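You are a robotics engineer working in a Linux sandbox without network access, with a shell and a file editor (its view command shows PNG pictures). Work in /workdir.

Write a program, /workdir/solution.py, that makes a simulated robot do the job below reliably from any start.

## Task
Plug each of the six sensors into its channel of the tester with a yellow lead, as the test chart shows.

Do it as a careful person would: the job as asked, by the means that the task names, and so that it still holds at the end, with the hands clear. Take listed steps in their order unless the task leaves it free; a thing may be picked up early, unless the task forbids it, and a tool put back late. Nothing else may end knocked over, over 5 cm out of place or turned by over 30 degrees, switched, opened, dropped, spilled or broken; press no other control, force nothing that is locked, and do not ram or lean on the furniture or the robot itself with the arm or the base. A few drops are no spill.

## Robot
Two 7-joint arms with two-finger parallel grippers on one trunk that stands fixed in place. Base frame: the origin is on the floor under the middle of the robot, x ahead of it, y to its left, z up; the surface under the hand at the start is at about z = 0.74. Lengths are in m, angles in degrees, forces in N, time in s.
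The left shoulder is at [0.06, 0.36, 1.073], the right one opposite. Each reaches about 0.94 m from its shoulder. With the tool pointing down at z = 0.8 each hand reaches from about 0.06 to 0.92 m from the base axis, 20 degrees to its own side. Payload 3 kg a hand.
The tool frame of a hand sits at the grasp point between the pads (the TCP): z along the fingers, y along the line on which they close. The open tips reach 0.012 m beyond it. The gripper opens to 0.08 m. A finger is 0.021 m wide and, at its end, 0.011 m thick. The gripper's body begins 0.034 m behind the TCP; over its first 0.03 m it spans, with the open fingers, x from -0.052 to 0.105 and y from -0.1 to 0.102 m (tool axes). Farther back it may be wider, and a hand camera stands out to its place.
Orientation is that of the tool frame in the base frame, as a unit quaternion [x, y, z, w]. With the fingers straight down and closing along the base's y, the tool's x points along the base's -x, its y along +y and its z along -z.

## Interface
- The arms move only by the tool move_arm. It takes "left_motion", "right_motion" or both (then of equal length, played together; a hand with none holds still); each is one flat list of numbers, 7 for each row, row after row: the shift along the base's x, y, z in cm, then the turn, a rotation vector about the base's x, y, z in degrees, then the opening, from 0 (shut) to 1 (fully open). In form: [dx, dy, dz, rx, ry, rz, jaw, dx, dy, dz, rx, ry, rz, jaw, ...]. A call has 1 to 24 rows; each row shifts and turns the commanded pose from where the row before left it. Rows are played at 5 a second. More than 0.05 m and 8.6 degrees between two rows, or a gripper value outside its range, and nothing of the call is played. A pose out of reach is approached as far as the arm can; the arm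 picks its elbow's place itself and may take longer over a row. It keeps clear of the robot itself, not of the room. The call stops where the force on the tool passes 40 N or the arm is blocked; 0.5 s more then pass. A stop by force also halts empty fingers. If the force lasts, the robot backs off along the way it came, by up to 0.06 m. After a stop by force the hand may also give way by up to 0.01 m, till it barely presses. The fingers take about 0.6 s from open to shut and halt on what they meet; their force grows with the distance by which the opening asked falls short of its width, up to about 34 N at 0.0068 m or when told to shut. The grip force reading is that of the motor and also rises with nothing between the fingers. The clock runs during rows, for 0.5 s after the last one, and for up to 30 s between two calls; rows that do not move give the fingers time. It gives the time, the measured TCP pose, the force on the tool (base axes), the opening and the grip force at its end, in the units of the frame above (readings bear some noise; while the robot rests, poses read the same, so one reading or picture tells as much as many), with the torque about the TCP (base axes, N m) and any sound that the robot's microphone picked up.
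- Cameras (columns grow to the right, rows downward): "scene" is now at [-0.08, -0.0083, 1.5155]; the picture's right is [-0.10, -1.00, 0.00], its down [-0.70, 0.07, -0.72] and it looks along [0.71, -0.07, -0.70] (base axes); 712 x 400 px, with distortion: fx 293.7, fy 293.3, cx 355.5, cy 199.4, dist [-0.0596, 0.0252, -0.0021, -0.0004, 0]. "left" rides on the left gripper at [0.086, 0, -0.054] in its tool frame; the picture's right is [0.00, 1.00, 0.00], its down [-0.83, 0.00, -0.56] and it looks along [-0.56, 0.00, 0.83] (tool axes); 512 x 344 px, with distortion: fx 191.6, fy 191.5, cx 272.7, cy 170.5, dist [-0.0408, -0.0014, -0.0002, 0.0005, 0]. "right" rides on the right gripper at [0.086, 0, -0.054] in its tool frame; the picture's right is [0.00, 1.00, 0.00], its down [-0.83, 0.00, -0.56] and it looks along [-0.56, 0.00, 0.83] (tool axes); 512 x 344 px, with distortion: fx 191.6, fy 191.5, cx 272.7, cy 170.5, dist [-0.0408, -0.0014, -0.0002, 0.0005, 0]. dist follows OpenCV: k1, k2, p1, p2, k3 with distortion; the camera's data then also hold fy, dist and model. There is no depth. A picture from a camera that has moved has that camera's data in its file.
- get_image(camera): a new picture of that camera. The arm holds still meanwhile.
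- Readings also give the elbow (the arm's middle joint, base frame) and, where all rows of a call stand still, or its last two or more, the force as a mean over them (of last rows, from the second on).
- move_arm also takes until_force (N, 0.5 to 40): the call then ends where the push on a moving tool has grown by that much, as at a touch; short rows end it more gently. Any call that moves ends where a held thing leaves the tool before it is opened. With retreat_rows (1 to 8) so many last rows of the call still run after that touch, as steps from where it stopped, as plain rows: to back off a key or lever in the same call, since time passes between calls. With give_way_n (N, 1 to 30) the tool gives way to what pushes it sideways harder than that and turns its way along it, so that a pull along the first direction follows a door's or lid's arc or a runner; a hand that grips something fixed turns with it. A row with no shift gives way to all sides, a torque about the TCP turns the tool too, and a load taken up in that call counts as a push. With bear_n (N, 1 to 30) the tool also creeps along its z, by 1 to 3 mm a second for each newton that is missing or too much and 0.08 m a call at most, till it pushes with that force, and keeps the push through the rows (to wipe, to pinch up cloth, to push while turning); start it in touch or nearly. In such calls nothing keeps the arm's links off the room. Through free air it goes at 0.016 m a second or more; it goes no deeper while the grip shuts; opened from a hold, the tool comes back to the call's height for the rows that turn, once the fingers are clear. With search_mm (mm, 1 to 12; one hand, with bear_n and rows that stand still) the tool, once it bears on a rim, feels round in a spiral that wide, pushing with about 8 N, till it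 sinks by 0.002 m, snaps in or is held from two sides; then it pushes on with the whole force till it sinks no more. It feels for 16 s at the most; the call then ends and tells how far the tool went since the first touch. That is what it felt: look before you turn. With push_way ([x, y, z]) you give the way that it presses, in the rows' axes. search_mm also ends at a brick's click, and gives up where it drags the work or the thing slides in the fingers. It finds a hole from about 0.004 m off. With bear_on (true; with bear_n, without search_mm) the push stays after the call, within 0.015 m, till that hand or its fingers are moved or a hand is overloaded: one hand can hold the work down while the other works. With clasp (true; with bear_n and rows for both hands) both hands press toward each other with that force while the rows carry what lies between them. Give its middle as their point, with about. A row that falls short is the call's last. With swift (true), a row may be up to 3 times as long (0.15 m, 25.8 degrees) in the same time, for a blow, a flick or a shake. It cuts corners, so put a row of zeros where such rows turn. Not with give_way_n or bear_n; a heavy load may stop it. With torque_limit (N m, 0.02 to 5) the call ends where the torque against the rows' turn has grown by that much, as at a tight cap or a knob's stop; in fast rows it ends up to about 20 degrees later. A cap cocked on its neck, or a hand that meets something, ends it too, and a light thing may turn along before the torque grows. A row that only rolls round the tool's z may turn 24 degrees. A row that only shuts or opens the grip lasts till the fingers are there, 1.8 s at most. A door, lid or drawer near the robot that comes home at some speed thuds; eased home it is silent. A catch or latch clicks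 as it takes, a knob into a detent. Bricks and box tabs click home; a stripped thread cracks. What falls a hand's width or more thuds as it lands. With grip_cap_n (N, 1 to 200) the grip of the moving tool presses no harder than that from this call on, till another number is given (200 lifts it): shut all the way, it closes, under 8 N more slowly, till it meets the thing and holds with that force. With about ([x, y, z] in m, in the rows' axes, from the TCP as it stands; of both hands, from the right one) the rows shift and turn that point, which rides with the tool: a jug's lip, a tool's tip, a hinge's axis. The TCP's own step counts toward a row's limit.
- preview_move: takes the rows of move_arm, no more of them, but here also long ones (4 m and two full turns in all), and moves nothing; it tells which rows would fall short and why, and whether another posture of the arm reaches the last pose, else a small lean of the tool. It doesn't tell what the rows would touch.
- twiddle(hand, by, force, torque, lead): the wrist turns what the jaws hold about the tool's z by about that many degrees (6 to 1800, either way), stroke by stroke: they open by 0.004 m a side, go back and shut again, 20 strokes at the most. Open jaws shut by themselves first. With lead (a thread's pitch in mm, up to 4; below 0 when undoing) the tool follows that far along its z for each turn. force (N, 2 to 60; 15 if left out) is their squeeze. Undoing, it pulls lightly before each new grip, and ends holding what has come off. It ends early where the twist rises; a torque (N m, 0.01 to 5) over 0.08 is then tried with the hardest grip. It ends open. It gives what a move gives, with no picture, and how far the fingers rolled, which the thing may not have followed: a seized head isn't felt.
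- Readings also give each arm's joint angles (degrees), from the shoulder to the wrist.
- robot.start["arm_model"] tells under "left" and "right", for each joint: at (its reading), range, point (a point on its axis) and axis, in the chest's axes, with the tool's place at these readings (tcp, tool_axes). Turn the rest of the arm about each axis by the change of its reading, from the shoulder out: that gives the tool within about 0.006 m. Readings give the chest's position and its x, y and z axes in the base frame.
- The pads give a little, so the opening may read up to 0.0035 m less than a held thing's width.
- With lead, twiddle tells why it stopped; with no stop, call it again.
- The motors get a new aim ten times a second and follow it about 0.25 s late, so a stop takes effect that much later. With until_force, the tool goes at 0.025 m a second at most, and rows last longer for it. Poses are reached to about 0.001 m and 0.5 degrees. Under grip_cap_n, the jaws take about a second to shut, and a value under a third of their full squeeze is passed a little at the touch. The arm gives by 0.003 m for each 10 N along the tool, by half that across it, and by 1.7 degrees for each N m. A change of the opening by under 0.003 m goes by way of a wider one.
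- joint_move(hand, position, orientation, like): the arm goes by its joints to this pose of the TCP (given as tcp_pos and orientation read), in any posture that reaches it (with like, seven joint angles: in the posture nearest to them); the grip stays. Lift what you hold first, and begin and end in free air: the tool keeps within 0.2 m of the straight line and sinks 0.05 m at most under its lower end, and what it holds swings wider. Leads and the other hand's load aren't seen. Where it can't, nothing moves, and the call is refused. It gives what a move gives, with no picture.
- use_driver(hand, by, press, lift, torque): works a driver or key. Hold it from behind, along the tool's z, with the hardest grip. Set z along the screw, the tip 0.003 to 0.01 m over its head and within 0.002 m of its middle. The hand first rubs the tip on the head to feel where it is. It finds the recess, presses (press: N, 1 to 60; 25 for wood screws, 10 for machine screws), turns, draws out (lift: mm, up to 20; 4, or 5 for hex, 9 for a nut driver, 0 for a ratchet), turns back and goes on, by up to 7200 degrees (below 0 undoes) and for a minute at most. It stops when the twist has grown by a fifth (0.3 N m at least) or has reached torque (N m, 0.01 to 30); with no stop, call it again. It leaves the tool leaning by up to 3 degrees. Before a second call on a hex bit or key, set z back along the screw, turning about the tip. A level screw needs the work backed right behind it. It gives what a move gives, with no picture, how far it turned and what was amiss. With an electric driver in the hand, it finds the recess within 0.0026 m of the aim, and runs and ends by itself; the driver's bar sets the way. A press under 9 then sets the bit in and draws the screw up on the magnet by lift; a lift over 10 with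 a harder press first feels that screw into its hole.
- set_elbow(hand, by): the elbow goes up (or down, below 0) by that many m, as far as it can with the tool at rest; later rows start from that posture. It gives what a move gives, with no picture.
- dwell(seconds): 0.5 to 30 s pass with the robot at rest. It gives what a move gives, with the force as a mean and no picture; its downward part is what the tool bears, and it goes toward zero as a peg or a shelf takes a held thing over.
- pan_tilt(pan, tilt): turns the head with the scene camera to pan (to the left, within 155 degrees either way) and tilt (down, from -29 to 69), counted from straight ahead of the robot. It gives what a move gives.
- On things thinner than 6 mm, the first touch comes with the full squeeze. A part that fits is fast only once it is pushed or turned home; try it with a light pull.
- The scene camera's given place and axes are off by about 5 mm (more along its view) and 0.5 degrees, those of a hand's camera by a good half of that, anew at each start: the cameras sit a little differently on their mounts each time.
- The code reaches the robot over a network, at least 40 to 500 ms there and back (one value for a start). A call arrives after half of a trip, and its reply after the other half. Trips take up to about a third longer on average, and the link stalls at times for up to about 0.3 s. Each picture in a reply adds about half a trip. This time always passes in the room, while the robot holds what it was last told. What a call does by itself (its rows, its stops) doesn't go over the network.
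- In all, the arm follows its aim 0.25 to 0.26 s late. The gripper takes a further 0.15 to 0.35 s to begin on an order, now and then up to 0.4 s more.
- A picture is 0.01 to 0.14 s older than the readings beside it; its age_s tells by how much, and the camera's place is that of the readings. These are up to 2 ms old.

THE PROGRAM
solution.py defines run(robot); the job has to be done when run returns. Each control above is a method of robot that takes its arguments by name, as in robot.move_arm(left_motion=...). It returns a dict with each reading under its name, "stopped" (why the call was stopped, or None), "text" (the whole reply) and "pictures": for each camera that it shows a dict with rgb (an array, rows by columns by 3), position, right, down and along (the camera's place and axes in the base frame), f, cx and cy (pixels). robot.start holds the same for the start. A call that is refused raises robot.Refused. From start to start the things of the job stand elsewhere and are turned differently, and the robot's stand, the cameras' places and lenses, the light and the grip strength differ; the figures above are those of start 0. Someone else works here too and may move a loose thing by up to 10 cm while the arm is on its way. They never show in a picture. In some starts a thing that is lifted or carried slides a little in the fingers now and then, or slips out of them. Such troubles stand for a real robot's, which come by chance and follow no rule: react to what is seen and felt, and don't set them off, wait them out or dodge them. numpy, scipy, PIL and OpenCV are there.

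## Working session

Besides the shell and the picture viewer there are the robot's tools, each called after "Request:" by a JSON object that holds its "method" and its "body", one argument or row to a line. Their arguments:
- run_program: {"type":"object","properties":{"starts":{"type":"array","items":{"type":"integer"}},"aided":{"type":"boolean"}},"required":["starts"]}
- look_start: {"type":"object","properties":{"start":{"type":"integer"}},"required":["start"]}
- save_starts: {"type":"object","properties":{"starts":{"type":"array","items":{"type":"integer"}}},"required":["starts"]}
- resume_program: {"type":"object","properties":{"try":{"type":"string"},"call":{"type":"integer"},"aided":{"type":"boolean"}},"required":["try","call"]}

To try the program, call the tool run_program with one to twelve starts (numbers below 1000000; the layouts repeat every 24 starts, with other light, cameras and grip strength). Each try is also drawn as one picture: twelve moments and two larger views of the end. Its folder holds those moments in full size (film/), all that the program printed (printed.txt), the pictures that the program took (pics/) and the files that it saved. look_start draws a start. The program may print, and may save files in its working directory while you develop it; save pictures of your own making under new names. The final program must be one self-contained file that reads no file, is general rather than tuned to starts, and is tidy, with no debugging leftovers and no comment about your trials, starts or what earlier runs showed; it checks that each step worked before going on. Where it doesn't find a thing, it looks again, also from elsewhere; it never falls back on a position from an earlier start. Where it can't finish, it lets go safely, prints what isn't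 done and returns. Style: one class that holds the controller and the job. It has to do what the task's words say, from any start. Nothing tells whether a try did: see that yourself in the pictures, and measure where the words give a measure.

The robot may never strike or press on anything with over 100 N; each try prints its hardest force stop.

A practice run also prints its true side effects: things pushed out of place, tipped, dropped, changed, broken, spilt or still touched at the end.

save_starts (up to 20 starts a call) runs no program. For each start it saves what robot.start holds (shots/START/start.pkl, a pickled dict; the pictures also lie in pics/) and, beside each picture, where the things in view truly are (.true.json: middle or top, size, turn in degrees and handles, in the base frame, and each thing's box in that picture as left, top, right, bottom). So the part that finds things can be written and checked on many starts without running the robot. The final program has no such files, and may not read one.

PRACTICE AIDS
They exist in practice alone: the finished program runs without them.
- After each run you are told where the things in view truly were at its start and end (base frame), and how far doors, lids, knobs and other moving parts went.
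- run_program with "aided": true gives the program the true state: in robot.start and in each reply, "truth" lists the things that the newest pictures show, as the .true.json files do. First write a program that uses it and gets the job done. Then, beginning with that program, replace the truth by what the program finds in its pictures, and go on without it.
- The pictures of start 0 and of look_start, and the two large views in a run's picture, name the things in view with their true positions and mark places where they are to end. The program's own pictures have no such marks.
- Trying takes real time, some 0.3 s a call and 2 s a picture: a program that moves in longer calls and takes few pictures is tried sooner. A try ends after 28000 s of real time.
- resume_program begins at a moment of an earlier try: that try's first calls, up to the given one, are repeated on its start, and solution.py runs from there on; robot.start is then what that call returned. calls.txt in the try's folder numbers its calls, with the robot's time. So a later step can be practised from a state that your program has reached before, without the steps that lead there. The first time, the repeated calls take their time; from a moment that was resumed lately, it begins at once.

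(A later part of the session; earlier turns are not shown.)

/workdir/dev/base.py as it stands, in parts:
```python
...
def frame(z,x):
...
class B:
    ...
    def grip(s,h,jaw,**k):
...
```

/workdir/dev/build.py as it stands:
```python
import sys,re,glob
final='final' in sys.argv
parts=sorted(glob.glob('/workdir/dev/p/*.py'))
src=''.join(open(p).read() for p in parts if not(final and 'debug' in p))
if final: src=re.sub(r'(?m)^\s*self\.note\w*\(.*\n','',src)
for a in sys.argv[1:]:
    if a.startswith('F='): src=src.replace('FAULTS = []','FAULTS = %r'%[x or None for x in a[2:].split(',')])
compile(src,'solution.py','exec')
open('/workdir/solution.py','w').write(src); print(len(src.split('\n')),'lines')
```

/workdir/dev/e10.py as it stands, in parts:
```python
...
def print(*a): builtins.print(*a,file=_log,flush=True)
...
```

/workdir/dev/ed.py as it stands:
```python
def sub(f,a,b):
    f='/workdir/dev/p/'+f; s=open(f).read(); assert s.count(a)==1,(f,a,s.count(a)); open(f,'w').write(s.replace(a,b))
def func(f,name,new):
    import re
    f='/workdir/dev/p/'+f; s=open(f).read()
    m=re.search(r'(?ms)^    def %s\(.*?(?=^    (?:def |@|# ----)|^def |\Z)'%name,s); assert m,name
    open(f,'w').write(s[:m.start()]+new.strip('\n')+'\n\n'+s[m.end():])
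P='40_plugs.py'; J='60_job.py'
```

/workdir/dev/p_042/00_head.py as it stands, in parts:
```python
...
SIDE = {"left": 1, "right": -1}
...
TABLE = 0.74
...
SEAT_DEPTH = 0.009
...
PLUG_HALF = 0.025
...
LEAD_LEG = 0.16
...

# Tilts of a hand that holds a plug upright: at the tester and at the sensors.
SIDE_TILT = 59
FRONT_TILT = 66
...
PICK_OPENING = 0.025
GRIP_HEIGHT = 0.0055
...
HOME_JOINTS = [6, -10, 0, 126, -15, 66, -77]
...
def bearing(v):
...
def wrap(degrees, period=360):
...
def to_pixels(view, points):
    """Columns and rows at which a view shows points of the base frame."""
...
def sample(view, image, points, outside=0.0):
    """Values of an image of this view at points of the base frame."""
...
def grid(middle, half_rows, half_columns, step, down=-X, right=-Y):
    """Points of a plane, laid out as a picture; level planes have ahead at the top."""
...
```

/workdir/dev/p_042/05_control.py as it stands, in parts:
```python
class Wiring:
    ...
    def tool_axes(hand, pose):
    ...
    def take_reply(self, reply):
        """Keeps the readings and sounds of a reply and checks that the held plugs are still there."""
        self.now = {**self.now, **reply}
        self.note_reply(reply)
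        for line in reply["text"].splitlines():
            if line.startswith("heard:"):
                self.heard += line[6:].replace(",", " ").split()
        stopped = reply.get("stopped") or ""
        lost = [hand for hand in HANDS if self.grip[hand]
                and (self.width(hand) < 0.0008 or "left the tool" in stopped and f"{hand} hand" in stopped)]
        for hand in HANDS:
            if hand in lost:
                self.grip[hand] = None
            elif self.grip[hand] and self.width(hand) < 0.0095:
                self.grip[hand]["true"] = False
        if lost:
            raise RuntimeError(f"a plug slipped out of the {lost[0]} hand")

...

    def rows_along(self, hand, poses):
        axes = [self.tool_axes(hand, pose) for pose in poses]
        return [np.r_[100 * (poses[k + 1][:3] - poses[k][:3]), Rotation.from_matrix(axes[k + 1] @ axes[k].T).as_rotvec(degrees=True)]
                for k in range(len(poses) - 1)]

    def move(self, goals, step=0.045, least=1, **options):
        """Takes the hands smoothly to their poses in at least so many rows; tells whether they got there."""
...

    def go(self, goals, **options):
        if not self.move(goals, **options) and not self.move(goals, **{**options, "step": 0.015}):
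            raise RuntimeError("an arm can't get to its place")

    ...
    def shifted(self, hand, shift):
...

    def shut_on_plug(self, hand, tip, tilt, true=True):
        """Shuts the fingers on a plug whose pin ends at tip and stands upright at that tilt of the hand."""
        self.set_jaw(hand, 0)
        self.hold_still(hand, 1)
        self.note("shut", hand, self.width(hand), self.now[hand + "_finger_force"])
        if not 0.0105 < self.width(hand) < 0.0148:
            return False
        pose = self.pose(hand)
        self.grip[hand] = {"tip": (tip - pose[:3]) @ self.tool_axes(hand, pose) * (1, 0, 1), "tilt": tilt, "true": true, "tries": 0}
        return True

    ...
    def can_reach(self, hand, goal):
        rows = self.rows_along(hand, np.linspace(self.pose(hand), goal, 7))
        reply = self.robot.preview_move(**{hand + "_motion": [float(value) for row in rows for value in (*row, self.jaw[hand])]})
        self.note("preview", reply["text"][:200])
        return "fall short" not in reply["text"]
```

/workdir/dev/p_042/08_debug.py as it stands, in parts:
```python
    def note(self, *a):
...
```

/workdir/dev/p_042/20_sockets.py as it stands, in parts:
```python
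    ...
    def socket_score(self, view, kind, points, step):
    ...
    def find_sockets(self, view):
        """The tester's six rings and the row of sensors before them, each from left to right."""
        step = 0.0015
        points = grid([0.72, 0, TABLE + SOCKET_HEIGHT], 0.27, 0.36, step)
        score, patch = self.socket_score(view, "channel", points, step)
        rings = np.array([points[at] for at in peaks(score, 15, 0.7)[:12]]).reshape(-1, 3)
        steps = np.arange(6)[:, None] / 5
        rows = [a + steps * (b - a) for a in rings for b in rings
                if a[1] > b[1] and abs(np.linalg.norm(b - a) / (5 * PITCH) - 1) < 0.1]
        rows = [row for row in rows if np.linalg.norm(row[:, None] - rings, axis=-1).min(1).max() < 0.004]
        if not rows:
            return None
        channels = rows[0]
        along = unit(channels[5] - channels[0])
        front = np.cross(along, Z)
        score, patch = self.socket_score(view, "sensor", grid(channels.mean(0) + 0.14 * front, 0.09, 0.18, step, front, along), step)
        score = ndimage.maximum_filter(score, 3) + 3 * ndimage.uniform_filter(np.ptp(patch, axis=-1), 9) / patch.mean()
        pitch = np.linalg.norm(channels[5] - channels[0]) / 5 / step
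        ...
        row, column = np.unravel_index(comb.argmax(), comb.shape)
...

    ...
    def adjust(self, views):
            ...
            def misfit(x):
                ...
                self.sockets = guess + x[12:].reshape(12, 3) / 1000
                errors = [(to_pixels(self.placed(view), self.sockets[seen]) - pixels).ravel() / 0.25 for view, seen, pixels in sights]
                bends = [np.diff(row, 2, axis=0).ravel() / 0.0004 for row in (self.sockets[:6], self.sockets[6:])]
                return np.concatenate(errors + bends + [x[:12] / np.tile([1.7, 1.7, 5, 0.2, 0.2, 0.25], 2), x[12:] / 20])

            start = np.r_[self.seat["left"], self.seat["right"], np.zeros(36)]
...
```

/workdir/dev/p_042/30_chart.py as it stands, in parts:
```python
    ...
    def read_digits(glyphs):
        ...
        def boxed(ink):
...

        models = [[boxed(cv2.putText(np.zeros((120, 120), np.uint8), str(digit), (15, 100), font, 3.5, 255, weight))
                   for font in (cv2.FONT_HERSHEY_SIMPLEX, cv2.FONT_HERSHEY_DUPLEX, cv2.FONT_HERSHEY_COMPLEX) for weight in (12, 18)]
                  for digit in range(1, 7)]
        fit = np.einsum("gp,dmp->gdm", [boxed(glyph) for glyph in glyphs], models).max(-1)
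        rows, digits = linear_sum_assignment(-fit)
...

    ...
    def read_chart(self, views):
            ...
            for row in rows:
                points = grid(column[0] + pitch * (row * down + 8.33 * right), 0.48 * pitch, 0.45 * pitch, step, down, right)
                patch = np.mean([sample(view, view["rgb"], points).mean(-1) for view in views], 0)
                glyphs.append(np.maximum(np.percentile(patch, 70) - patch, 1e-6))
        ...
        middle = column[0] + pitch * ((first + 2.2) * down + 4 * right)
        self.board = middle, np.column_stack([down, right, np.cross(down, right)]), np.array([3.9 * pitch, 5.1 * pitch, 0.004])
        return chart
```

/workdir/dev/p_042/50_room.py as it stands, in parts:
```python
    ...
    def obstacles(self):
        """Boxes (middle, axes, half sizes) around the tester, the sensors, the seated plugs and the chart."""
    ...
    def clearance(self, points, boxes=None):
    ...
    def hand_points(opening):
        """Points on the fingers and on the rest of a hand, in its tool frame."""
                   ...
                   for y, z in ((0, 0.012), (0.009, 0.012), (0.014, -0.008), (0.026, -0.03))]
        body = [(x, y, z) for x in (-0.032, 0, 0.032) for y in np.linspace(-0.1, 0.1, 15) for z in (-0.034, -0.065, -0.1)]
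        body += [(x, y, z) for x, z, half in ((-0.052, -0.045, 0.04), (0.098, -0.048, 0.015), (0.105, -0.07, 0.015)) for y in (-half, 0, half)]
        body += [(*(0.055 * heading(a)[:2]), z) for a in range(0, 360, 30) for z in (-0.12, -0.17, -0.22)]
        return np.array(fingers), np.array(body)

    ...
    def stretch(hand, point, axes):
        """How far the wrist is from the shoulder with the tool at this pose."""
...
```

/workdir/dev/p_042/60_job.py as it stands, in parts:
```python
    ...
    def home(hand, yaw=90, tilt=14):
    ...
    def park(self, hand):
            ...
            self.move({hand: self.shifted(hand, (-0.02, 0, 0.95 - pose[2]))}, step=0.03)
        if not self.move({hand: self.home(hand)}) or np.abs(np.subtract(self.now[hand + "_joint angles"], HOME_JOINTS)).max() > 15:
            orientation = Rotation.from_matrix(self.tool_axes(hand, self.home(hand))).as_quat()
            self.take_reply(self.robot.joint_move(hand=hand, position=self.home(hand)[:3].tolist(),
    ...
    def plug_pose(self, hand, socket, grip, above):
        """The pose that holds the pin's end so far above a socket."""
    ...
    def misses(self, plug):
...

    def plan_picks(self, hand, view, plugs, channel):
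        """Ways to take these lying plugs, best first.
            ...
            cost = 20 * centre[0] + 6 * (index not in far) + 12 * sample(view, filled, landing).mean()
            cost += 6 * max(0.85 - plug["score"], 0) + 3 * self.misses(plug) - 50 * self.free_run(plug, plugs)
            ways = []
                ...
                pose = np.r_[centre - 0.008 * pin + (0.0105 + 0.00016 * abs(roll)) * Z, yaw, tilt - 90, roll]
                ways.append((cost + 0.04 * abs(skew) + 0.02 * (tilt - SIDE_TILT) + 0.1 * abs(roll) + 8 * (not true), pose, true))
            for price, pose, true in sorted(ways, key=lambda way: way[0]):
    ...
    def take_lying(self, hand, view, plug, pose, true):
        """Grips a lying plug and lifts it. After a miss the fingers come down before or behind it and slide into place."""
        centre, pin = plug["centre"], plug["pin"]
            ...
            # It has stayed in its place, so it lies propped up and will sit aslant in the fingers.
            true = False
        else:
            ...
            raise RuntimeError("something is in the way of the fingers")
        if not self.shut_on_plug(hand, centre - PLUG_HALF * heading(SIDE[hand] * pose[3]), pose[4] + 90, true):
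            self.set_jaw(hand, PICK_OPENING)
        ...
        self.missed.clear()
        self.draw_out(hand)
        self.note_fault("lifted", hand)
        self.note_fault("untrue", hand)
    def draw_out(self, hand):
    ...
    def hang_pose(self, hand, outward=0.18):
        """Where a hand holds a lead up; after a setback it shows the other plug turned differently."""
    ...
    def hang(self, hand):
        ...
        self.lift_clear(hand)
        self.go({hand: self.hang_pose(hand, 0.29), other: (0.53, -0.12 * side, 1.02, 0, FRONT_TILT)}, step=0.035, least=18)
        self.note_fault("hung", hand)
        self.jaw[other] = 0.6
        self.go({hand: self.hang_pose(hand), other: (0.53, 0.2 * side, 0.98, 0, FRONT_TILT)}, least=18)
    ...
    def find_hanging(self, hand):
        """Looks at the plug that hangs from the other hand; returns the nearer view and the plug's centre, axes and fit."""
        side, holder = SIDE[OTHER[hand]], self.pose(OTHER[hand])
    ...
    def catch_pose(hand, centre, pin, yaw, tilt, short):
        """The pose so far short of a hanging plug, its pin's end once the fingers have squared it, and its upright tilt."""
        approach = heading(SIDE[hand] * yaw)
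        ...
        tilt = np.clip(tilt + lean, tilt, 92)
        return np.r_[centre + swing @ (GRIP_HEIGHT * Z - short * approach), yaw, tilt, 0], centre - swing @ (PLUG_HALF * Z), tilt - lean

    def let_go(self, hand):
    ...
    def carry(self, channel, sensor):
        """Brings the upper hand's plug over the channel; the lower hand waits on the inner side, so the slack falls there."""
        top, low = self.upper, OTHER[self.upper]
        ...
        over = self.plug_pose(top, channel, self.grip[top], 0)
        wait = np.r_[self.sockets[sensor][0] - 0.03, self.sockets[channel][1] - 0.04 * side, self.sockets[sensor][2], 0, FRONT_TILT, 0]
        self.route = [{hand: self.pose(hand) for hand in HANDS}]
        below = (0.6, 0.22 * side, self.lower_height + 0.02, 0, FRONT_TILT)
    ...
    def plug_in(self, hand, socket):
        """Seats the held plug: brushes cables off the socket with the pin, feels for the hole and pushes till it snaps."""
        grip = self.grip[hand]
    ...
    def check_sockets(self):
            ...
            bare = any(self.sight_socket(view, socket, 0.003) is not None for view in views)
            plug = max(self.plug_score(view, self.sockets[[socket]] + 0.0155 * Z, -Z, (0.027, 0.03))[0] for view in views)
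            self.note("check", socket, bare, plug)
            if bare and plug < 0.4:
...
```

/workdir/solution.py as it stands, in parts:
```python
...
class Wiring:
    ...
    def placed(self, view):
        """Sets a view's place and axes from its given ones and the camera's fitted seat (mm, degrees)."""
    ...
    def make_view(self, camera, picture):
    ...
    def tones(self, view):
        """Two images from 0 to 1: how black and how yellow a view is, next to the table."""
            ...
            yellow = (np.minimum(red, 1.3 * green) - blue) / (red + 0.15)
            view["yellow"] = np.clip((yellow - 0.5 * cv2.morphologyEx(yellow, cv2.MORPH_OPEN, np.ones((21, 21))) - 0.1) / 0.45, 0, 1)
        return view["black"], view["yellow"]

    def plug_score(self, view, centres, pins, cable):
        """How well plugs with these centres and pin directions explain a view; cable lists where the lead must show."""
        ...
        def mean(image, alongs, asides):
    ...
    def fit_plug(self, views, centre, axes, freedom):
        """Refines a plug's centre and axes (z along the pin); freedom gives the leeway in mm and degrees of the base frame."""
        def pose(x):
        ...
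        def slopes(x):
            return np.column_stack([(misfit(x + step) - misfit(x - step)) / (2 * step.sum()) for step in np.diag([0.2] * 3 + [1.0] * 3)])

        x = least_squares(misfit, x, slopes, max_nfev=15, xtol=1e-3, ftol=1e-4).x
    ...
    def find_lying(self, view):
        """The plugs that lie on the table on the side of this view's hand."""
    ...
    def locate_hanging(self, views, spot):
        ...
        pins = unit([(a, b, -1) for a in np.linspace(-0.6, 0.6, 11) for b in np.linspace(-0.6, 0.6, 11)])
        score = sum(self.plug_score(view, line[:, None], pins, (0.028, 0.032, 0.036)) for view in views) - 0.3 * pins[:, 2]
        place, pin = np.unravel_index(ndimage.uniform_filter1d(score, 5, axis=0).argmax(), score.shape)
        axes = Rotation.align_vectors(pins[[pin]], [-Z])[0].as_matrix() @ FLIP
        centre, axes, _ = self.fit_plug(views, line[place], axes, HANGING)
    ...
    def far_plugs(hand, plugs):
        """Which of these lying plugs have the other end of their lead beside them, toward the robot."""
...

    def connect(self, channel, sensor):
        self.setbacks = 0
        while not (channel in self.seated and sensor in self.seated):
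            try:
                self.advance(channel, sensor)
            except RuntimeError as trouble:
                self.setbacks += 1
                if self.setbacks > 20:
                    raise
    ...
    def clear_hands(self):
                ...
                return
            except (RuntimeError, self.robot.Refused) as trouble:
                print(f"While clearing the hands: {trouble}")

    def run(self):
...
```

```bash
cd /workdir/dev; python3 - <<'E'
from ed import *
C='05_control.py'; S='20_sockets.py'; H='30_chart.py'; R='50_room.py'
func(C,'play','''
    def motions(self, rows):
        """The robot's arguments for these rows of each hand, with the jaws as they are meant to stand."""
        return {hand + "_motion": [float(value) for row in rows[hand] for value in (*row, self.jaw[hand])]
                for hand in rows}

    def play(self, rows, **options):
        self.take_reply(self.robot.move_arm(**self.motions(rows), **options))
''')
func(C,'rows_along','''
    def rows_along(self, hand, poses):
        turns = Rotation.from_matrix([self.tool_axes(hand, pose) for pose in poses])
        return np.c_[100 * np.diff(poses[:, :3], axis=0), (turns[1:] * turns[:-1].inv()).as_rotvec(degrees=True)]
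''')
sub(C,'''        self.grip[hand] = {"tip": (tip - pose[:3]) @ self.tool_axes(hand, pose) * (1, 0, 1), "tilt": tilt, "true": true, "tries": 0}
''','''        tip = (tip - pose[:3]) @ self.tool_axes(hand, pose) * (1, 0, 1)
        self.grip[hand] = {"tip": tip, "tilt": tilt, "square": square, "tries": 0}
''')
sub(C,'def shut_on_plug(self, hand, tip, tilt, true=True):','def shut_on_plug(self, hand, tip, tilt, square=True):')
sub(C,'''        """Shuts the fingers on a plug whose pin ends at tip and stands upright at that tilt of the hand."""
''','''        """Shuts the fingers on a plug and tells whether they hold it.

        Its pin ends at tip, and it stands upright at that tilt of the hand. A plug that doesn't sit square in the
        fingers is only fit to hold its lead up by.
        """
''')
sub(C,'self.grip[hand]["true"] = False','self.grip[hand]["square"] = False')
sub('08_debug.py','["true"]','["square"]')
sub(C,'''reply = self.robot.preview_move(**{hand + "_motion": [float(value) for row in rows for value in (*row, self.jaw[hand])]})''','reply = self.robot.preview_move(**self.motions({hand: rows}))')
sub(C,'''    def go(self, goals, **options):
''','''    def go(self, goals, **options):
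        """A move that has to arrive; it is tried a second time, more slowly."""
''')
sub(S,'''        score, patch = self.socket_score(view, "sensor", grid(channels.mean(0) + 0.14 * front, 0.09, 0.18, step, front, along), step)
''','''        points = grid(channels.mean(0) + 0.14 * front, 0.09, 0.18, step, front, along)
        score, patch = self.socket_score(view, "sensor", points, step)
''')
sub(S,'''                errors = [(to_pixels(self.placed(view), self.sockets[seen]) - pixels).ravel() / 0.25 for view, seen, pixels in sights]
''','''                errors = [(to_pixels(self.placed(view), self.sockets[seen]) - pixels).ravel() / 0.25
                          for view, seen, pixels in sights]
''')
sub(S,'''                return np.concatenate(errors + bends + [x[:12] / np.tile([1.7, 1.7, 5, 0.2, 0.2, 0.25], 2), x[12:] / 20])
''','''                return np.concatenate(errors + bends + [x[:12] / np.tile(CAMERA_SEAT, 2), x[12:] / 20])
''')
sub('00_head.py','''# Tilts of a hand''','''# Leeway of a hand camera on its mount, along and about its own axes (mm, degrees).
CAMERA_SEAT = (1.7, 1.7, 5, 0.2, 0.2, 0.25)

# Tilts of a hand''')
sub(H,'''        models = [[boxed(cv2.putText(np.zeros((120, 120), np.uint8), str(digit), (15, 100), font, 3.5, 255, weight))
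                   for font in (cv2.FONT_HERSHEY_SIMPLEX, cv2.FONT_HERSHEY_DUPLEX, cv2.FONT_HERSHEY_COMPLEX) for weight in (12, 18)]
                  for digit in range(1, 7)]
''','''        fonts = cv2.FONT_HERSHEY_SIMPLEX, cv2.FONT_HERSHEY_DUPLEX, cv2.FONT_HERSHEY_COMPLEX
        models = [[boxed(cv2.putText(np.zeros((120, 120), np.uint8), str(digit), (15, 100), font, 3.5, 255, weight))
                   for font in fonts for weight in (12, 18)] for digit in range(1, 7)]
''')
sub(H,'''                points = grid(column[0] + pitch * (row * down + 8.33 * right), 0.48 * pitch, 0.45 * pitch, step, down, right)
''','''                number = column[0] + pitch * (row * down + 8.33 * right)
                points = grid(number, 0.48 * pitch, 0.45 * pitch, step, down, right)
''')
sub(H,'''np.cross(down, right)]), np.array([3.9 * pitch, 5.1 * pitch, 0.004])''','''np.cross(down, right)]), (3.9 * pitch, 5.1 * pitch, 0.004)''')
sub(P,'''            view["yellow"] = np.clip((yellow - 0.5 * cv2.morphologyEx(yellow, cv2.MORPH_OPEN, np.ones((21, 21))) - 0.1) / 0.45, 0, 1)
''','''            broad = cv2.morphologyEx(yellow, cv2.MORPH_OPEN, np.ones((21, 21)))
            view["yellow"] = np.clip((yellow - 0.5 * broad - 0.1) / 0.45, 0, 1)
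''')
sub(P,'''"""Refines a plug's centre and axes (z along the pin); freedom gives the leeway in mm and degrees of the base frame."""''','''"""Refines a plug's centre and axes (z along the pin) within this leeway; also returns the worst view's fit."""''')
sub(P,'''            return np.column_stack([(misfit(x + step) - misfit(x - step)) / (2 * step.sum()) for step in np.diag([0.2] * 3 + [1.0] * 3)])
''','''            steps = np.diag([0.2] * 3 + [1.0] * 3)
            return np.column_stack([(misfit(x + step) - misfit(x - step)) / (2 * step.sum()) for step in steps])
''')
sub(P,'''(0.028, 0.032, 0.036)) for view in views) - 0.3 * pins[:, 2]
''','''(0.028, 0.032, 0.036)) for view in views)
        score = score - 0.3 * pins[:, 2]
''')
sub(R,'''        body = [(x, y, z) for x in (-0.032, 0, 0.032) for y in np.linspace(-0.1, 0.1, 15) for z in (-0.034, -0.065, -0.1)]
        body += [(x, y, z) for x, z, half in ((-0.052, -0.045, 0.04), (0.098, -0.048, 0.015), (0.105, -0.07, 0.015)) for y in (-half, 0, half)]
''','''        body = list(itertools.product((-0.032, 0, 0.032), np.linspace(-0.1, 0.1, 15), (-0.034, -0.065, -0.1)))
        body += [(x, y, z) for x, z, half in ((-0.052, -0.045, 0.04), (0.098, -0.048, 0.015), (0.105, -0.07, 0.015))
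                 for y in (-half, 0, half)]
''')
s=open('p/50_room.py').read()+'''    def has_room(self, hand, pose, lying):
        """Whether an arm reaches this pose on the table and its hand keeps off the room and the lying plugs."""
        axes = self.tool_axes(hand, pose)
        if not -46 < pose[3] < 282 or self.stretch(hand, pose[:3], axes) > 0.712:
            return False
        fingers, body = (pose[:3] + points @ axes.T for points in self.hand_points(PICK_OPENING))
        boxes = self.obstacles() + [(plug["centre"], plug["axes"], (0.0065, 0.0065, 0.02)) for plug in lying]
        return (self.clearance(fingers).min() > 0.004 and self.clearance(body, boxes).min() > 0.005
                and body[:, 2].min() > TABLE + 0.005)

'''
open('p/50_room.py','w').write(s)
sub(J,'''        if not self.move({hand: self.home(hand)}) or np.abs(np.subtract(self.now[hand + "_joint angles"], HOME_JOINTS)).max() > 15:
''','''        arrived = self.move({hand: self.home(hand)})
        if not arrived or not np.allclose(self.now[hand + "_joint angles"], HOME_JOINTS, atol=15):
''')
func(J,'plan_picks','''
    def channel_tilts(self, hand, channel):
        """Tilts of a hand, with a plug taken off the table, at which it has room at this channel."""
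        body = self.hand_points(PICK_OPENING)[1]
        tilts = [SIDE_TILT]
        for tilt in (68, 78, 88):
            tip = (0.033 * X - 0.0105 * Z) @ self.tool_axes(hand, (0, 0, 0, 180, tilt - 90, 0))
            pose = self.plug_pose(hand, channel, {"tilt": tilt, "tip": tip}, -SEAT_DEPTH)
            if self.clearance(pose[:3] + body @ self.tool_axes(hand, pose).T).min() > 0.004:
                tilts.append(tilt)
        return tilts

    def pick_poses(self, hand, plug, tilts):
        """Poses at which to grip a lying plug, best first, each with its cost and whether the plug will sit square.

        The camera leans over the cable, so that the plug can be stood upright later.
        """
        ways = []
        skews, rolls = (0, -10, 10, -20, 20), (0, -8, 8, -18, 18, -30, 30)
        for tilt, skew, roll in itertools.product((*tilts, 110), skews, rolls):
            square = tilt in tilts and abs(roll) < 10
            yaw = wrap(SIDE[hand] * bearing(-plug["pin"]) + skew - 118) + 118
            place = plug["centre"] - 0.008 * plug["pin"] + (0.0105 + 0.00016 * abs(roll)) * Z
            cost = 0.04 * abs(skew) + 0.02 * (tilt - SIDE_TILT) + 0.1 * abs(roll) + 8 * (not square)
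            ways.append((cost, np.r_[place, yaw, tilt - 90, roll], square))
        return sorted(ways, key=lambda way: way[0])

    def plan_picks(self, hand, view, plugs, channel):
        """Ways to take these lying plugs, best first.

        A plug whose cable runs free goes before one whose cable soon crosses another, and a near lead before a far one.
        A lead is best taken by its farther plug: held so, its slack falls between the sensors and the tester.
        """
        filled = np.maximum(*self.tones(view))
        tilts, far = self.channel_tilts(hand, channel), self.far_plugs(hand, plugs)
        plans = []
        for index, plug in enumerate(plugs):
            centre, pin = plug["centre"], plug["pin"]
            aside = np.cross(pin, Z)
            others = plugs[:index] + plugs[index + 1:]
            pads = [grid(centre - 0.008 * pin + gap * aside, 0.012, 0.008, 0.002, pin, aside) for gap in (-0.019, 0.019)]
            cost = 20 * centre[0] + 6 * (index not in far) - 50 * self.free_run(plug, others)
            cost += 12 * sample(view, filled, pads).mean() + 6 * max(0.85 - plug["score"], 0) + 3 * self.misses(plug)
            for extra, pose, square in self.pick_poses(hand, plug, tilts):
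                if self.has_room(hand, pose, others):
                    plans.append((cost + extra, plug, pose, square))
                    break
        return sorted(plans, key=lambda plan: plan[0])
''')
func(P,'free_run','''
    def free_run(plug, others):
        """How far the cable of a lying plug runs, up to a leg's length, before it meets that of another one."""
        steps = np.arange(0, LEAD_LEG, 0.003)
        own = plug["centre"] - np.outer(steps, plug["pin"])
        cables = np.reshape([other["centre"] - np.outer(steps, other["pin"]) for other in others], (-1, 3))
        meets = (np.linalg.norm(own[:, None] - cables, axis=-1) < 0.005).any(1)
        return steps[meets].min(initial=LEAD_LEG)
''')
s=open('p/60_job.py').read()
s=s.replace('["true"]','["square"]').replace('pose, true','pose, square').replace('true = False','square = False').replace('+ 90, true)','+ 90, square)')
open('p/60_job.py','w').write(s)
sub(J,'''"""Grips a lying plug and lifts it. After a miss the fingers come down before or behind it and slide into place."""''','''"""Grips a lying plug and lifts it. After a miss the fingers come down before or behind it and slide up to it."""''')
sub(J,'''        self.draw_out(hand)
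''','''        held = self.pose(hand)
        lifted = np.r_[held[:3] + (min(0.78 - held[0], 0), 0.05 * SIDE[hand], 0.2), held[3], 0]
        self.go({hand: self.shifted(hand, 0.03 * Z)}, step=0.015)
        self.go({hand: lifted}, step=0.03)
''')
import re
s=open('p/60_job.py').read()
m=re.search(r'(?ms)^    def draw_out\(.*?(?=^    def )',s); s=s[:m.start()]+s[m.end():]
open('p/60_job.py','w').write(s)
sub(J,'''        self.go({hand: self.hang_pose(hand, 0.29), other: (0.53, -0.12 * side, 1.02, 0, FRONT_TILT)}, step=0.035, least=18)
''','''        self.go({hand: self.hang_pose(hand, 0.29), other: (0.53, -0.12 * side, 1.02, 0, FRONT_TILT)},
                step=0.035, least=18)
''')
sub(J,'''"""Looks at the plug that hangs from the other hand; returns the nearer view and the plug's centre, axes and fit."""''','''"""Looks at the plug that hangs from the other hand; returns a near view and the plug's centre, axes and fit."""''')
sub(J,'''"""The pose so far short of a hanging plug, its pin's end once the fingers have squared it, and its upright tilt."""''','''"""The pose so far short of a hanging plug, its pin's end once it is gripped, and the tilt that rights it."""''')
sub(J,'''        return np.r_[centre + swing @ (GRIP_HEIGHT * Z - short * approach), yaw, tilt, 0], centre - swing @ (PLUG_HALF * Z), tilt - lean
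''','''        pose = np.r_[centre + swing @ (GRIP_HEIGHT * Z - short * approach), yaw, tilt, 0]
        return pose, centre - swing @ (PLUG_HALF * Z), tilt - lean
''')
sub(J,'''"""Brings the upper hand's plug over the channel; the lower hand waits on the inner side, so the slack falls there."""''','''"""Brings the upper plug over the channel; the lower hand waits on the inner side, so the slack falls there."""''')
sub(J,'''        wait = np.r_[self.sockets[sensor][0] - 0.03, self.sockets[channel][1] - 0.04 * side, self.sockets[sensor][2], 0, FRONT_TILT, 0]
''','''        ahead, _, height = self.sockets[sensor]
        wait = np.r_[ahead - 0.03, self.sockets[channel][1] - 0.04 * side, height, 0, FRONT_TILT, 0]
''')
sub(J,'''"""Seats the held plug: brushes cables off the socket with the pin, feels for the hole and pushes till it snaps."""''','''"""Seats the held plug: brushes cables off the socket, feels for the hole and pushes till the plug snaps in."""''')
sub(J,'''            plug = max(self.plug_score(view, self.sockets[[socket]] + 0.0155 * Z, -Z, (0.027, 0.03))[0] for view in views)
''','''            centre = self.sockets[[socket]] + 0.0155 * Z
            plug = max(self.plug_score(view, centre, -Z, (0.027, 0.03))[0] for view in views)
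''')
E
python3 build.py final; awk 'length>120 {print FNR": "length": "$0}' ../solution.py | cut -c1-200; grep -n "true" ../solution.py; sed -n '/def survey/,/def plug_pose/p' ../solution.py | head -5; grep -n "^    def " ../solution.py | wc -l
```

```text
1176 lines
776: 121:             pads = [grid(centre - 0.008 * pin + gap * aside, 0.012, 0.008, 0.002, pin, aside) for gap in (-0.019, 0.019)]
802: 121:         """Grips a lying plug and lifts it. After a miss the fingers come down before or behind it and slide up to it."""
    def survey(self):
        """Finds the sockets, reads the chart, and returns the pairs of sockets to wire."""
        self.go({hand: self.home(hand) for hand in HANDS})
        for x, y, z in ((0.56, 0.15, 1.02), (0.62, 0.2, 1.06), (0.5, 0.13, 1.08), (0.68, 0.13, 1.04)):
            self.go({hand: (x, y * SIDE[hand], z, 0, 50) for hand in HANDS})
83
```

```bash
cd /workdir/dev; python3 - <<'E'
from ed import *
sub(J,'''            pads = [grid(centre - 0.008 * pin + gap * aside, 0.012, 0.008, 0.002, pin, aside) for gap in (-0.019, 0.019)]
''','''            pads = [grid(centre - 0.008 * pin + 0.019 * way * aside, 0.012, 0.008, 0.002, pin, aside) for way in (-1, 1)]
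'''.replace("centre - 0.008 * pin + 0.019 * way * aside","centre - 0.008 * pin + gap").replace("way in (-1, 1)","gap in (-0.019 * aside, 0.019 * aside)").replace(" for gap","\n                    for gap"))
sub(J,'''"""Grips a lying plug and lifts it. After a miss the fingers come down before or behind it and slide up to it."""''','''"""Grips a lying plug and lifts it. After a miss the fingers come down before or behind it and slide there."""''')
sub(J,'''            except RuntimeError as trouble:
                self.note("!! setback", trouble)
''','''            except (RuntimeError, self.robot.Refused) as trouble:
                self.note("!! setback", trouble)
''')
sub(J,'''    def connect(self, channel, sensor):
''','''    def connect(self, channel, sensor):
        """Wires one sensor to its channel, starting afresh from what the hands hold after each setback."""
''')
E
cat > t28.py <<'E'
import glob,types,pickle,numpy as np,re
def load(d):
    g={}; exec(''.join(open(p).read() for p in sorted(glob.glob(d+'/*.py'))),g); return g
A,B=load('p_042'),load('p')
rng=np.random.default_rng(0); n=0
for d in sorted(glob.glob('/workdir/runs/04[23]_*'))[::3]:
    L=open(d+'/log.txt').read().split('\n')
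    pics=[re.search(r'pic (\d+) (\w+)',L[i-1]).groups() for i,l in enumerate(L) if ' plans ' in l and 'pic' in L[i-1]]
    for k,hand in pics[:5]:
        p,l,_,seat,tc,so=pickle.load(open(d+'/p%03d.pkl'%int(k),'rb')); out=[]
        for G in (A,B):
            j=G['Wiring'](types.SimpleNamespace(start=l)); j.note=lambda *a:None; j.seat,j.table_colour,j.sockets=seat,tc,so
            j.board=(np.array([0.95,0,0.9]),np.eye(3),(0.03,0.2,0.2))
            v=j.make_view(hand,p); pl=j.plan_picks(hand,v,j.find_lying(v),1 if hand=='left' else 4)
            poses=np.linspace(j.pose(hand),[0.6,0.1,1,200,50,5],7)
            out.append((np.array([np.r_[c,q,t] for c,_,q,t in pl]),np.array(j.rows_along(hand,poses))))
        assert out[0][0].shape==out[1][0].shape and np.allclose(out[0][0],out[1][0]) and np.allclose(out[0][1],out[1][1]),(d,k); n+=1
print('same',n)
E
OMP_NUM_THREADS=1 python3 t28.py; python3 build.py final; awk 'length>120' ../solution.py; grep -n -B3 -A6 "as trouble" ../solution.py | sed -n 1,14p
```

```text
same 40
1178 lines
1099-        while not (channel in self.seated and sensor in self.seated):
1100-            try:
1101-                self.advance(channel, sensor)
1102:            except (RuntimeError, self.robot.Refused) as trouble:
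1103-                self.setbacks += 1
1104-                if self.setbacks > 20:
1105-                    raise
1106-        self.route = []
1107-
1108-    def check_sockets(self):
--
1149-                        self.set_jaw(hand, 0.03)
1150-                self.leave()
1151-                return
```

```bash
cd /workdir/dev; cp -r p p_047; python3 build.py F=untrue,,top3,,after,,low4,,top5,,lifted,,hung,,low6,
```

```text
1251 lines
```

Request:
{"method": "run_program", "body": {
  "starts": [3508,3509,3512,3516,3517,3519,3520,3523],
  "aided": true
}}

```text
start 3508: the program ran to its end; ended at 1234 s after 542 calls; force stops 0; side effects: none; picture: runs/047_start3508/film.png
truly, at the start (base frame, m): test lead middle [0.609, 0.318, 0.743]; test plug middle [0.594, 0.2, 0.747], turned 100.0 degrees; test plug middle [0.641, 0.203, 0.747], turned 80.0 degrees; test lead middle [0.726, 0.342, 0.743]; test plug middle [0.702, 0.225, 0.747], turned 96.0 degrees; test plug middle [0.75, 0.225, 0.747], turned 76.0 degrees; test lead middle [0.84, 0.305, 0.743]; test plug middle [0.863, 0.188, 0.747], turned 119.0 degrees; test plug middle [0.907, 0.206, 0.747], turned 99.0 degrees; test lead middle [0.619, -0.348, 0.743]; test plug middle [0.583, -0.234, 0.747], turned -78.0 degrees; test plug middle [0.631, -0.229, 0.747], turned -97.0 degrees; test lead middle [0.751, -0.341, 0.743]; test plug middle [0.697, -0.235, 0.747], turned -69.0 degrees; test plug middle [0.743, -0.222, 0.747], turned -88.0 degrees; test lead middle [0.886, -0.368, 0.743]
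truly, at the end (base frame, m): test lead middle [0.696, 0.008, 0.823]; test plug middle [0.65, 0.09, 0.817], turned -91.0 degrees; test plug middle [0.78, -0.005, 0.817], turned -91.0 degrees; test lead middle [0.721, -0.032, 0.825]; test plug middle [0.65, -0.054, 0.817], turned -90.0 degrees; test plug middle [0.78, 0.043, 0.817], turned -91.0 degrees; test lead middle [0.713, 0.029, 0.835]; test plug middle [0.65, 0.042, 0.817], turned -90.0 degrees; test plug middle [0.78, 0.091, 0.817], turned -91.0 degrees; test lead middle [0.716, -0.147, 0.82]; test plug middle [0.65, -0.102, 0.817], turned 90.0 degrees; test plug middle [0.78, -0.149, 0.817], turned 1.0 degrees; test lead middle [0.705, -0.067, 0.819]; test plug middle [0.649, -0.006, 0.817], turned 90.0 degrees; test plug middle [0.78, -0.102, 0.817], turned -180.0 degrees; test lead middle [0.696, -0.039, 0.84]
78 !! FAULT 0 hung right
82 !! setback a plug slipped out of the right hand
158 !! setback a second lead came up with the held one
210 !! setback a second lead came up with the held one
290 !! setback a second lead came up with the held one
608 !! FAULT 2 low6 left
613 !! setback a plug slipped out of the left hand
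894 !! setback the plug isn't where it was
926 !! FAULT 4 untrue right
All six sensors are connected.

start 3509: the program ran to its end; ended at 967 s after 461 calls; force stops 0; side effects: none; picture: runs/047_start3509/film.png
truly, at the start (base frame, m): test lead middle [0.625, 0.288, 0.743]; test plug middle [0.599, 0.171, 0.747], turned 95.0 degrees; test plug middle [0.647, 0.17, 0.747], turned 75.0 degrees; test lead middle [0.729, 0.291, 0.744]; test plug middle [0.689, 0.179, 0.747], turned 166.0 degrees; test plug middle [0.736, 0.171, 0.747], turned 159.0 degrees; test lead middle [0.784, 0.313, 0.744]; test plug middle [0.818, 0.198, 0.747], turned 127.0 degrees; test plug middle [0.86, 0.221, 0.747], turned 138.0 degrees; test lead middle [0.612, -0.381, 0.743]; test plug middle [0.599, -0.262, 0.747], turned -89.0 degrees; test plug middle [0.647, -0.267, 0.747], turned -108.0 degrees; test lead middle [0.781, -0.341, 0.743]; test plug middle [0.701, -0.252, 0.747], turned -54.0 degrees; test plug middle [0.743, -0.227, 0.747], turned -73.0 degrees; test lead middle [0.889, -0.359, 0.743]
truly, at the end (base frame, m): test lead middle [0.712, 0.032, 0.815]; test plug middle [0.65, 0.09, 0.817], turned -90.0 degrees; test plug middle [0.78, -0.006, 0.817], turned -91.0 degrees; test lead middle [0.717, -0.023, 0.814]; test plug middle [0.65, -0.054, 0.817], turned -90.0 degrees; test plug middle [0.779, 0.042, 0.818], turned -91.0 degrees; test lead middle [0.739, 0.002, 0.867]; test plug middle [0.65, 0.042, 0.817], turned 179.0 degrees; test plug middle [0.78, 0.09, 0.817], turned 89.0 degrees; test lead middle [0.69, -0.169, 0.827]; test plug middle [0.78, -0.151, 0.818], turned 1.0 degrees; test plug middle [0.65, -0.102,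 0.817], turned -90.0 degrees; test lead middle [0.717, -0.098, 0.813]; test plug middle [0.65, -0.15, 0.817], turned 90.0 degrees; test plug middle [0.78, -0.054, 0.817], turned 90.0 degrees; test lead middle [0.75, 0.011, 0.844]
68 !! FAULT 0 lifted right
72 !! setback a plug slipped out of the right hand
327 !! FAULT 2 hung right
332 !! setback a plug slipped out of the right hand
594 !! setback something is in the way of the fingers
619 !! setback something is in the way of the fingers
709 !! FAULT 4 low6 left
713 !! setback a plug slipped out of the left hand
All six sensors are connected.

start 3512: the program ran to its end; ended at 1005 s after 477 calls; force stops 0; side effects: none; picture: runs/047_start3512/film.png
truly, at the start (base frame, m): test lead middle [0.566, 0.335, 0.743]; test plug middle [0.585, 0.217, 0.747], turned 90.0 degrees; test plug middle [0.63, 0.234, 0.747], turned 85.0 degrees; test lead middle [0.782, 0.289, 0.743]; test plug middle [0.708, 0.195, 0.747], turned 69.0 degrees; test plug middle [0.751, 0.174, 0.747], turned 49.0 degrees; test lead middle [0.866, 0.335, 0.743]; test plug middle [0.835, 0.219, 0.747], turned 93.0 degrees; test plug middle [0.883, 0.216, 0.747], turned 73.0 degrees; test lead middle [0.603, -0.37, 0.743]; test plug middle [0.576, -0.253, 0.747], turned -82.0 degrees; test plug middle [0.624, -0.252, 0.747], turned -101.0 degrees; test lead middle [0.753, -0.34, 0.743]; test plug middle [0.682, -0.25, 0.747], turned -50.0 degrees; test plug middle [0.72, -0.221, 0.747], turned 97.0 degrees; test lead middle [0.842, -0.384, 0.743]
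truly, at the end (base frame, m): test lead middle [0.734, -0.061, 0.858]; test plug middle [0.78, 0.042, 0.817], turned 180.0 degrees; test plug middle [0.65, -0.054, 0.817], turned 0.0 degrees; test lead middle [0.702, 0.026, 0.824]; test plug middle [0.65, 0.09, 0.817], turned -91.0 degrees; test plug middle [0.78, -0.006, 0.817], turned -92.0 degrees; test lead middle [0.709, 0.037, 0.825]; test plug middle [0.65, 0.042, 0.817], turned 180.0 degrees; test plug middle [0.78, 0.091, 0.818], turned -91.0 degrees; test lead middle [0.72, -0.101, 0.812]; test plug middle [0.65, -0.15, 0.817], turned 91.0 degrees; test plug middle [0.78, -0.054, 0.817], turned 92.0 degrees; test lead middle [0.718, -0.041, 0.814]; test plug middle [0.65, -0.006, 0.817], turned 90.0 degrees; test plug middle [0.78, -0.102, 0.817], turned 93.0 degrees; test lead middle [0.698, -0.118, 0.844]
183 !! FAULT 1 lifted left
188 !! setback a plug slipped out of the left hand
446 !! FAULT 3 hung left
450 !! setback a plug slipped out of the left hand
724 !! setback the plug isn't where it was
870 !! FAULT 5 low6 right
874 !! setback a plug slipped out of the right hand
All six sensors are connected.

start 3516: the program ran to its end; ended at 1857 s after 788 calls; force stops 0; side effects: none; picture: runs/047_start3516/film.png
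truly, at the start (base frame, m): test lead middle [0.664, 0.307, 0.744]; test plug middle [0.578, 0.224, 0.747], turned -14.0 degrees; test plug middle [0.617, 0.197, 0.747], turned 14.0 degrees; test lead middle [0.731, 0.327, 0.745]; test plug middle [0.696, 0.212, 0.747], turned -27.0 degrees; test plug middle [0.742, 0.208, 0.747], turned -161.0 degrees; test lead middle [0.791, 0.282, 0.744]; test plug middle [0.804, 0.163, 0.747], turned 154.0 degrees; test plug middle [0.85, 0.177, 0.747], turned -175.0 degrees; test lead middle [0.641, -0.366, 0.744]; test plug middle [0.573, -0.267, 0.747], turned 12.0 degrees; test plug middle [0.617, -0.249, 0.747], turned -31.0 degrees; test lead middle [0.715, -0.367, 0.744]; test plug middle [0.71, -0.248, 0.747], turned -28.0 degrees; test plug middle [0.757, -0.255, 0.747], turned 175.0 degrees; test lead middle [0.811, -0.363, 0.743]
truly, at the end (base frame, m): test lead middle [0.713, 0.018, 0.85]; test plug middle [0.78, 0.091, 0.818], turned -179.0 degrees; test plug middle [0.65, 0.042, 0.817], turned 0.0 degrees; test lead middle [0.726, -0.066, 0.845]; test plug middle [0.78, 0.042, 0.817], turned 179.0 degrees; test plug middle [0.65, -0.054, 0.817], turned 0.0 degrees; test lead middle [0.715, 0.037, 0.814]; test plug middle [0.65, 0.09, 0.817], turned -91.0 degrees; test plug middle [0.78, -0.006, 0.817], turned -93.0 degrees; test lead middle [0.718, -0.098, 0.812]; test plug middle [0.65, -0.15, 0.817], turned 90.0 degrees; test plug middle [0.78, -0.054, 0.817], turned 90.0 degrees; test lead middle [0.719, -0.103, 0.815]; test plug middle [0.65, -0.102, 0.817], turned 90.0 degrees; test plug middle [0.78, -0.15, 0.817], turned 91.0 degrees; test lead middle [0.718, -0.038, 0.813]
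225 !! FAULT 1 top3 left
229 !! setback a plug slipped out of the left hand
283 !! setback the hanging plug wasn't caught
319 !! setback the hanging plug wasn't caught
349 !! setback the hanging plug wasn't caught
387 !! setback the hanging plug wasn't caught
588 !! setback a plug doesn't go in
822 !! setback a plug doesn't go in
1227 !! FAULT 3 after right
1231 !! setback a plug slipped out of the right hand
1530 !! setback the fingers didn't get the plug
1607 !! setback the hanging plug wasn't caught
1633 !! setback the hanging plug wasn't caught
1658 !! setback the hanging plug wasn't caught
1718 !! FAULT 5 low4 right
1722 !! setback a plug slipped out of the right hand
All six sensors are connected.

start 3517: the program ran to its end; ended at 1008 s after 460 calls; force stops 0; side effects: none; picture: runs/047_start3517/film.png
truly, at the start (base frame, m): test lead middle [0.594, 0.295, 0.743]; test plug middle [0.589, 0.175, 0.747], turned 105.0 degrees; test plug middle [0.636, 0.183, 0.747], turned 85.0 degrees; test lead middle [0.677, 0.32, 0.743]; test plug middle [0.705, 0.203, 0.747], turned 122.0 degrees; test plug middle [0.749, 0.224, 0.747], turned 101.0 degrees; test lead middle [0.781, 0.295, 0.743]; test plug middle [0.798, 0.176, 0.747], turned 116.0 degrees; test plug middle [0.843, 0.192, 0.747], turned 95.0 degrees; test lead middle [0.582, -0.343, 0.743]; test plug middle [0.598, -0.225, 0.747], turned -103.0 degrees; test plug middle [0.643, -0.241, 0.747], turned -122.0 degrees; test lead middle [0.755, -0.375, 0.743]; test plug middle [0.719, -0.261, 0.747], turned -78.0 degrees; test plug middle [0.767, -0.256, 0.747], turned -97.0 degrees; test lead middle [0.892, -0.333, 0.743]
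truly, at the end (base frame, m): test lead middle [0.716, 0.038, 0.815]; test plug middle [0.65, 0.09, 0.817], turned -90.0 degrees; test plug middle [0.78, -0.006, 0.817], turned -91.0 degrees; test lead middle [0.703, -0.022, 0.835]; test plug middle [0.65, -0.054, 0.817], turned -90.0 degrees; test plug middle [0.78, 0.042, 0.817], turned -91.0 degrees; test lead middle [0.718, 0.042, 0.814]; test plug middle [0.65, 0.042, 0.817], turned -91.0 degrees; test plug middle [0.78, 0.09, 0.817], turned -91.0 degrees; test lead middle [0.719, -0.102, 0.811]; test plug middle [0.65, -0.15, 0.817], turned 90.0 degrees; test plug middle [0.78, -0.054, 0.817], turned 90.0 degrees; test lead middle [0.695, -0.086, 0.836]; test plug middle [0.65, -0.006, 0.817], turned 90.0 degrees; test plug middle [0.78, -0.103, 0.817], turned 0.0 degrees; test lead middle [0.694, -0.143, 0.844]
121 !! FAULT 0 low6 left
126 !! setback a plug slipped out of the left hand
388 !! FAULT 2 untrue right
738 !! FAULT 4 top3 right
742 !! setback a plug slipped out of the right hand
All six sensors are connected.

start 3519: the program ran to its end; ended at 1022 s after 484 calls; force stops 0; side effects: none; picture: runs/047_start3519/film.png
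truly, at the start (base frame, m): test lead middle [0.624, 0.298, 0.743]; test plug middle [0.6, 0.18, 0.747], turned 96.0 degrees; test plug middle [0.648, 0.18, 0.747], turned 76.0 degrees; test lead middle [0.731, 0.345, 0.743]; test plug middle [0.687, 0.234, 0.747], turned 78.0 degrees; test plug middle [0.734, 0.225, 0.747], turned 69.0 degrees; test lead middle [0.805, 0.347, 0.743]; test plug middle [0.794, 0.231, 0.747], turned 109.0 degrees; test plug middle [0.841, 0.231, 0.747], turned -73.0 degrees; test lead middle [0.625, -0.353, 0.743]; test plug middle [0.605, -0.236, 0.747], turned -86.0 degrees; test plug middle [0.653, -0.237, 0.747], turned -105.0 degrees; test lead middle [0.748, -0.393, 0.743]; test plug middle [0.712, -0.279, 0.747], turned -78.0 degrees; test plug middle [0.76, -0.274, 0.747], turned -97.0 degrees; test lead middle [0.883, -0.379, 0.743]
truly, at the end (base frame, m): test lead middle [0.713, 0.038, 0.814]; test plug middle [0.65, 0.09, 0.817], turned -90.0 degrees; test plug middle [0.779, -0.006, 0.818], turned -90.0 degrees; test lead middle [0.717, -0.022, 0.813]; test plug middle [0.65, -0.054, 0.817], turned -89.0 degrees; test plug middle [0.78, 0.042, 0.817], turned -91.0 degrees; test lead middle [0.743, 0.043, 0.868]; test plug middle [0.65, 0.043, 0.817], turned -90.0 degrees; test plug middle [0.78, 0.09, 0.817], turned 90.0 degrees; test lead middle [0.718, -0.098, 0.812]; test plug middle [0.65, -0.15, 0.817], turned 90.0 degrees; test plug middle [0.78, -0.054, 0.817], turned 90.0 degrees; test lead middle [0.719, -0.035, 0.815]; test plug middle [0.65, -0.006, 0.817], turned 90.0 degrees; test plug middle [0.78, -0.102, 0.817], turned 90.0 degrees; test lead middle [0.717, -0.103, 0.814]
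253 !! FAULT 1 after right
257 !! setback a plug slipped out of the right hand
586 !! FAULT 3 low4 right
590 !! setback a plug slipped out of the right hand
875 !! FAULT 5 top5 left
880 !! setback a plug slipped out of the left hand
All six sensors are connected.

start 3520: the program ran to its end; ended at 1539 s after 678 calls; force stops 0; side effects: none; picture: runs/047_start3520/film.png
truly, at the start (base frame, m): test lead middle [0.617, 0.298, 0.743]; test plug middle [0.612, 0.178, 0.747], turned 105.0 degrees; test plug middle [0.659, 0.186, 0.747], turned 85.0 degrees; test lead middle [0.753, 0.305, 0.743]; test plug middle [0.717, 0.191, 0.747], turned 90.0 degrees; test plug middle [0.765, 0.186, 0.747], turned 70.0 degrees; test lead middle [0.852, 0.334, 0.743]; test plug middle [0.801, 0.225, 0.747], turned 83.0 degrees; test plug middle [0.848, 0.214, 0.747], turned 63.0 degrees; test lead middle [0.653, -0.353, 0.743]; test plug middle [0.618, -0.238, 0.747], turned -79.0 degrees; test plug middle [0.666, -0.234, 0.747], turned -98.0 degrees; test lead middle [0.743, -0.349, 0.743]; test plug middle [0.709, -0.234, 0.747], turned -79.0 degrees; test plug middle [0.757, -0.231, 0.747], turned -98.0 degrees; test lead middle [0.895, -0.393, 0.743]
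truly, at the end (base frame, m): test lead middle [0.714, 0.038, 0.816]; test plug middle [0.65, 0.091, 0.817], turned -91.0 degrees; test plug middle [0.78, -0.006, 0.817], turned -92.0 degrees; test lead middle [0.714, -0.005, 0.822]; test plug middle [0.65, -0.054, 0.817], turned -90.0 degrees; test plug middle [0.78, 0.042, 0.817], turned -91.0 degrees; test lead middle [0.729, 0.005, 0.89]; test plug middle [0.78, 0.091, 0.818], turned -91.0 degrees; test plug middle [0.65, 0.042, 0.817], turned -90.0 degrees; test lead middle [0.721, -0.14, 0.82]; test plug middle [0.65, -0.15, 0.817], turned 91.0 degrees; test plug middle [0.779, -0.055, 0.818], turned 3.0 degrees; test lead middle [0.737, -0.051, 0.857]; test plug middle [0.65, -0.006, 0.817], turned 90.0 degrees; test plug middle [0.78, -0.101, 0.818], turned 179.0 degrees; test lead middle [0.73, -0.06, 0.876]
65 !! FAULT 0 untrue right
402 !! FAULT 2 top3 right
406 !! setback a plug slipped out of the right hand
467 !! setback the hanging plug wasn't caught
497 !! setback the hanging plug wasn't caught
532 !! setback the hanging plug wasn't caught
670 !! setback a plug slipped out of the right hand
883 !! setback a plug doesn't go in
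1250 !! FAULT 4 after left
1254 !! setback a plug slipped out of the left hand
All six sensors are connected.

start 3523: the program ran to its end; ended at 1714 s after 772 calls; force stops 0; side effects: none; picture: runs/047_start3523/film.png
truly, at the start (base frame, m): test lead middle [0.623, 0.333, 0.743]; test plug middle [0.587, 0.219, 0.747], turned 90.0 degrees; test plug middle [0.635, 0.214, 0.747], turned 70.0 degrees; test lead middle [0.736, 0.327, 0.743]; test plug middle [0.7, 0.213, 0.747], turned 90.0 degrees; test plug middle [0.747, 0.208, 0.747], turned 70.0 degrees; test lead middle [0.817, 0.323, 0.743]; test plug middle [0.815, 0.204, 0.747], turned 107.0 degrees; test plug middle [0.862, 0.213, 0.747], turned 86.0 degrees; test lead middle [0.612, -0.356, 0.743]; test plug middle [0.609, -0.237, 0.747], turned -94.0 degrees; test plug middle [0.656, -0.245, 0.747], turned -113.0 degrees; test lead middle [0.713, -0.349, 0.743]; test plug middle [0.711, -0.23, 0.747], turned -94.0 degrees; test plug middle [0.758, -0.239, 0.747], turned -113.0 degrees; test lead middle [0.873, -0.384, 0.743]
truly, at the end (base frame, m): test lead middle [0.69, 0.022, 0.824]; test plug middle [0.65, 0.09, 0.817], turned -90.0 degrees; test plug middle [0.78, -0.006, 0.817], turned -91.0 degrees; test lead middle [0.688, 0.033, 0.837]; test plug middle [0.65, -0.054, 0.817], turned -90.0 degrees; test plug middle [0.78, 0.041, 0.818], turned 1.0 degrees; test lead middle [0.734, -0.332, 0.751]; test plug middle [0.665, -0.267, 0.752], turned 180.0 degrees; test plug middle [0.788, -0.444, 0.749], turned 127.0 degrees; test lead middle [0.719, -0.099, 0.812]; test plug middle [0.65, -0.15, 0.817], turned 90.0 degrees; test plug middle [0.78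, -0.054, 0.817], turned 90.0 degrees; test lead middle [0.719, -0.037, 0.815]; test plug middle [0.65, -0.006, 0.817], turned 90.0 degrees; test plug middle [0.78, -0.102, 0.817], turned 90.0 degrees; test lead middle [0.717, -0.103, 0.814]
247 !! FAULT 1 low6 right
252 !! setback a plug slipped out of the right hand
522 !! FAULT 3 untrue left
871 !! FAULT 5 top3 left
876 !! setback a plug slipped out of the left hand
940 !! setback the hanging plug wasn't caught
976 !! setback the hanging plug wasn't caught
1008 !! setback the hanging plug wasn't caught
1048 !! setback the hanging plug wasn't caught
1095 !! setback the hanging plug wasn't caught
1127 !! setback the hanging plug wasn't caught
1179 !! setback the plug isn't where it was
1211 !! setback something is in the way of the fingers
1245 !! setback something is in the way of the fingers
1282 !! setback the fingers didn't get the plug
1317 !! setback something is in the way of the fingers
1352 !! setback something is in the way of the fingers
1388 !! setback the fingers didn't get the plug
1423 !! setback something is in the way of the fingers
1457 !! setback something is in the way of the fingers
1492 !! setback the fingers didn't get the plug
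1572 !! setback the hanging plug wasn't caught
1606 !! setback the hanging plug wasn't caught
1647 !! setback the hanging plug wasn't caught
1681 !! setback the hanging plug wasn't caught
Stopped: the hanging plug wasn't caught
Not connected, counted from the left: sensors 2
```

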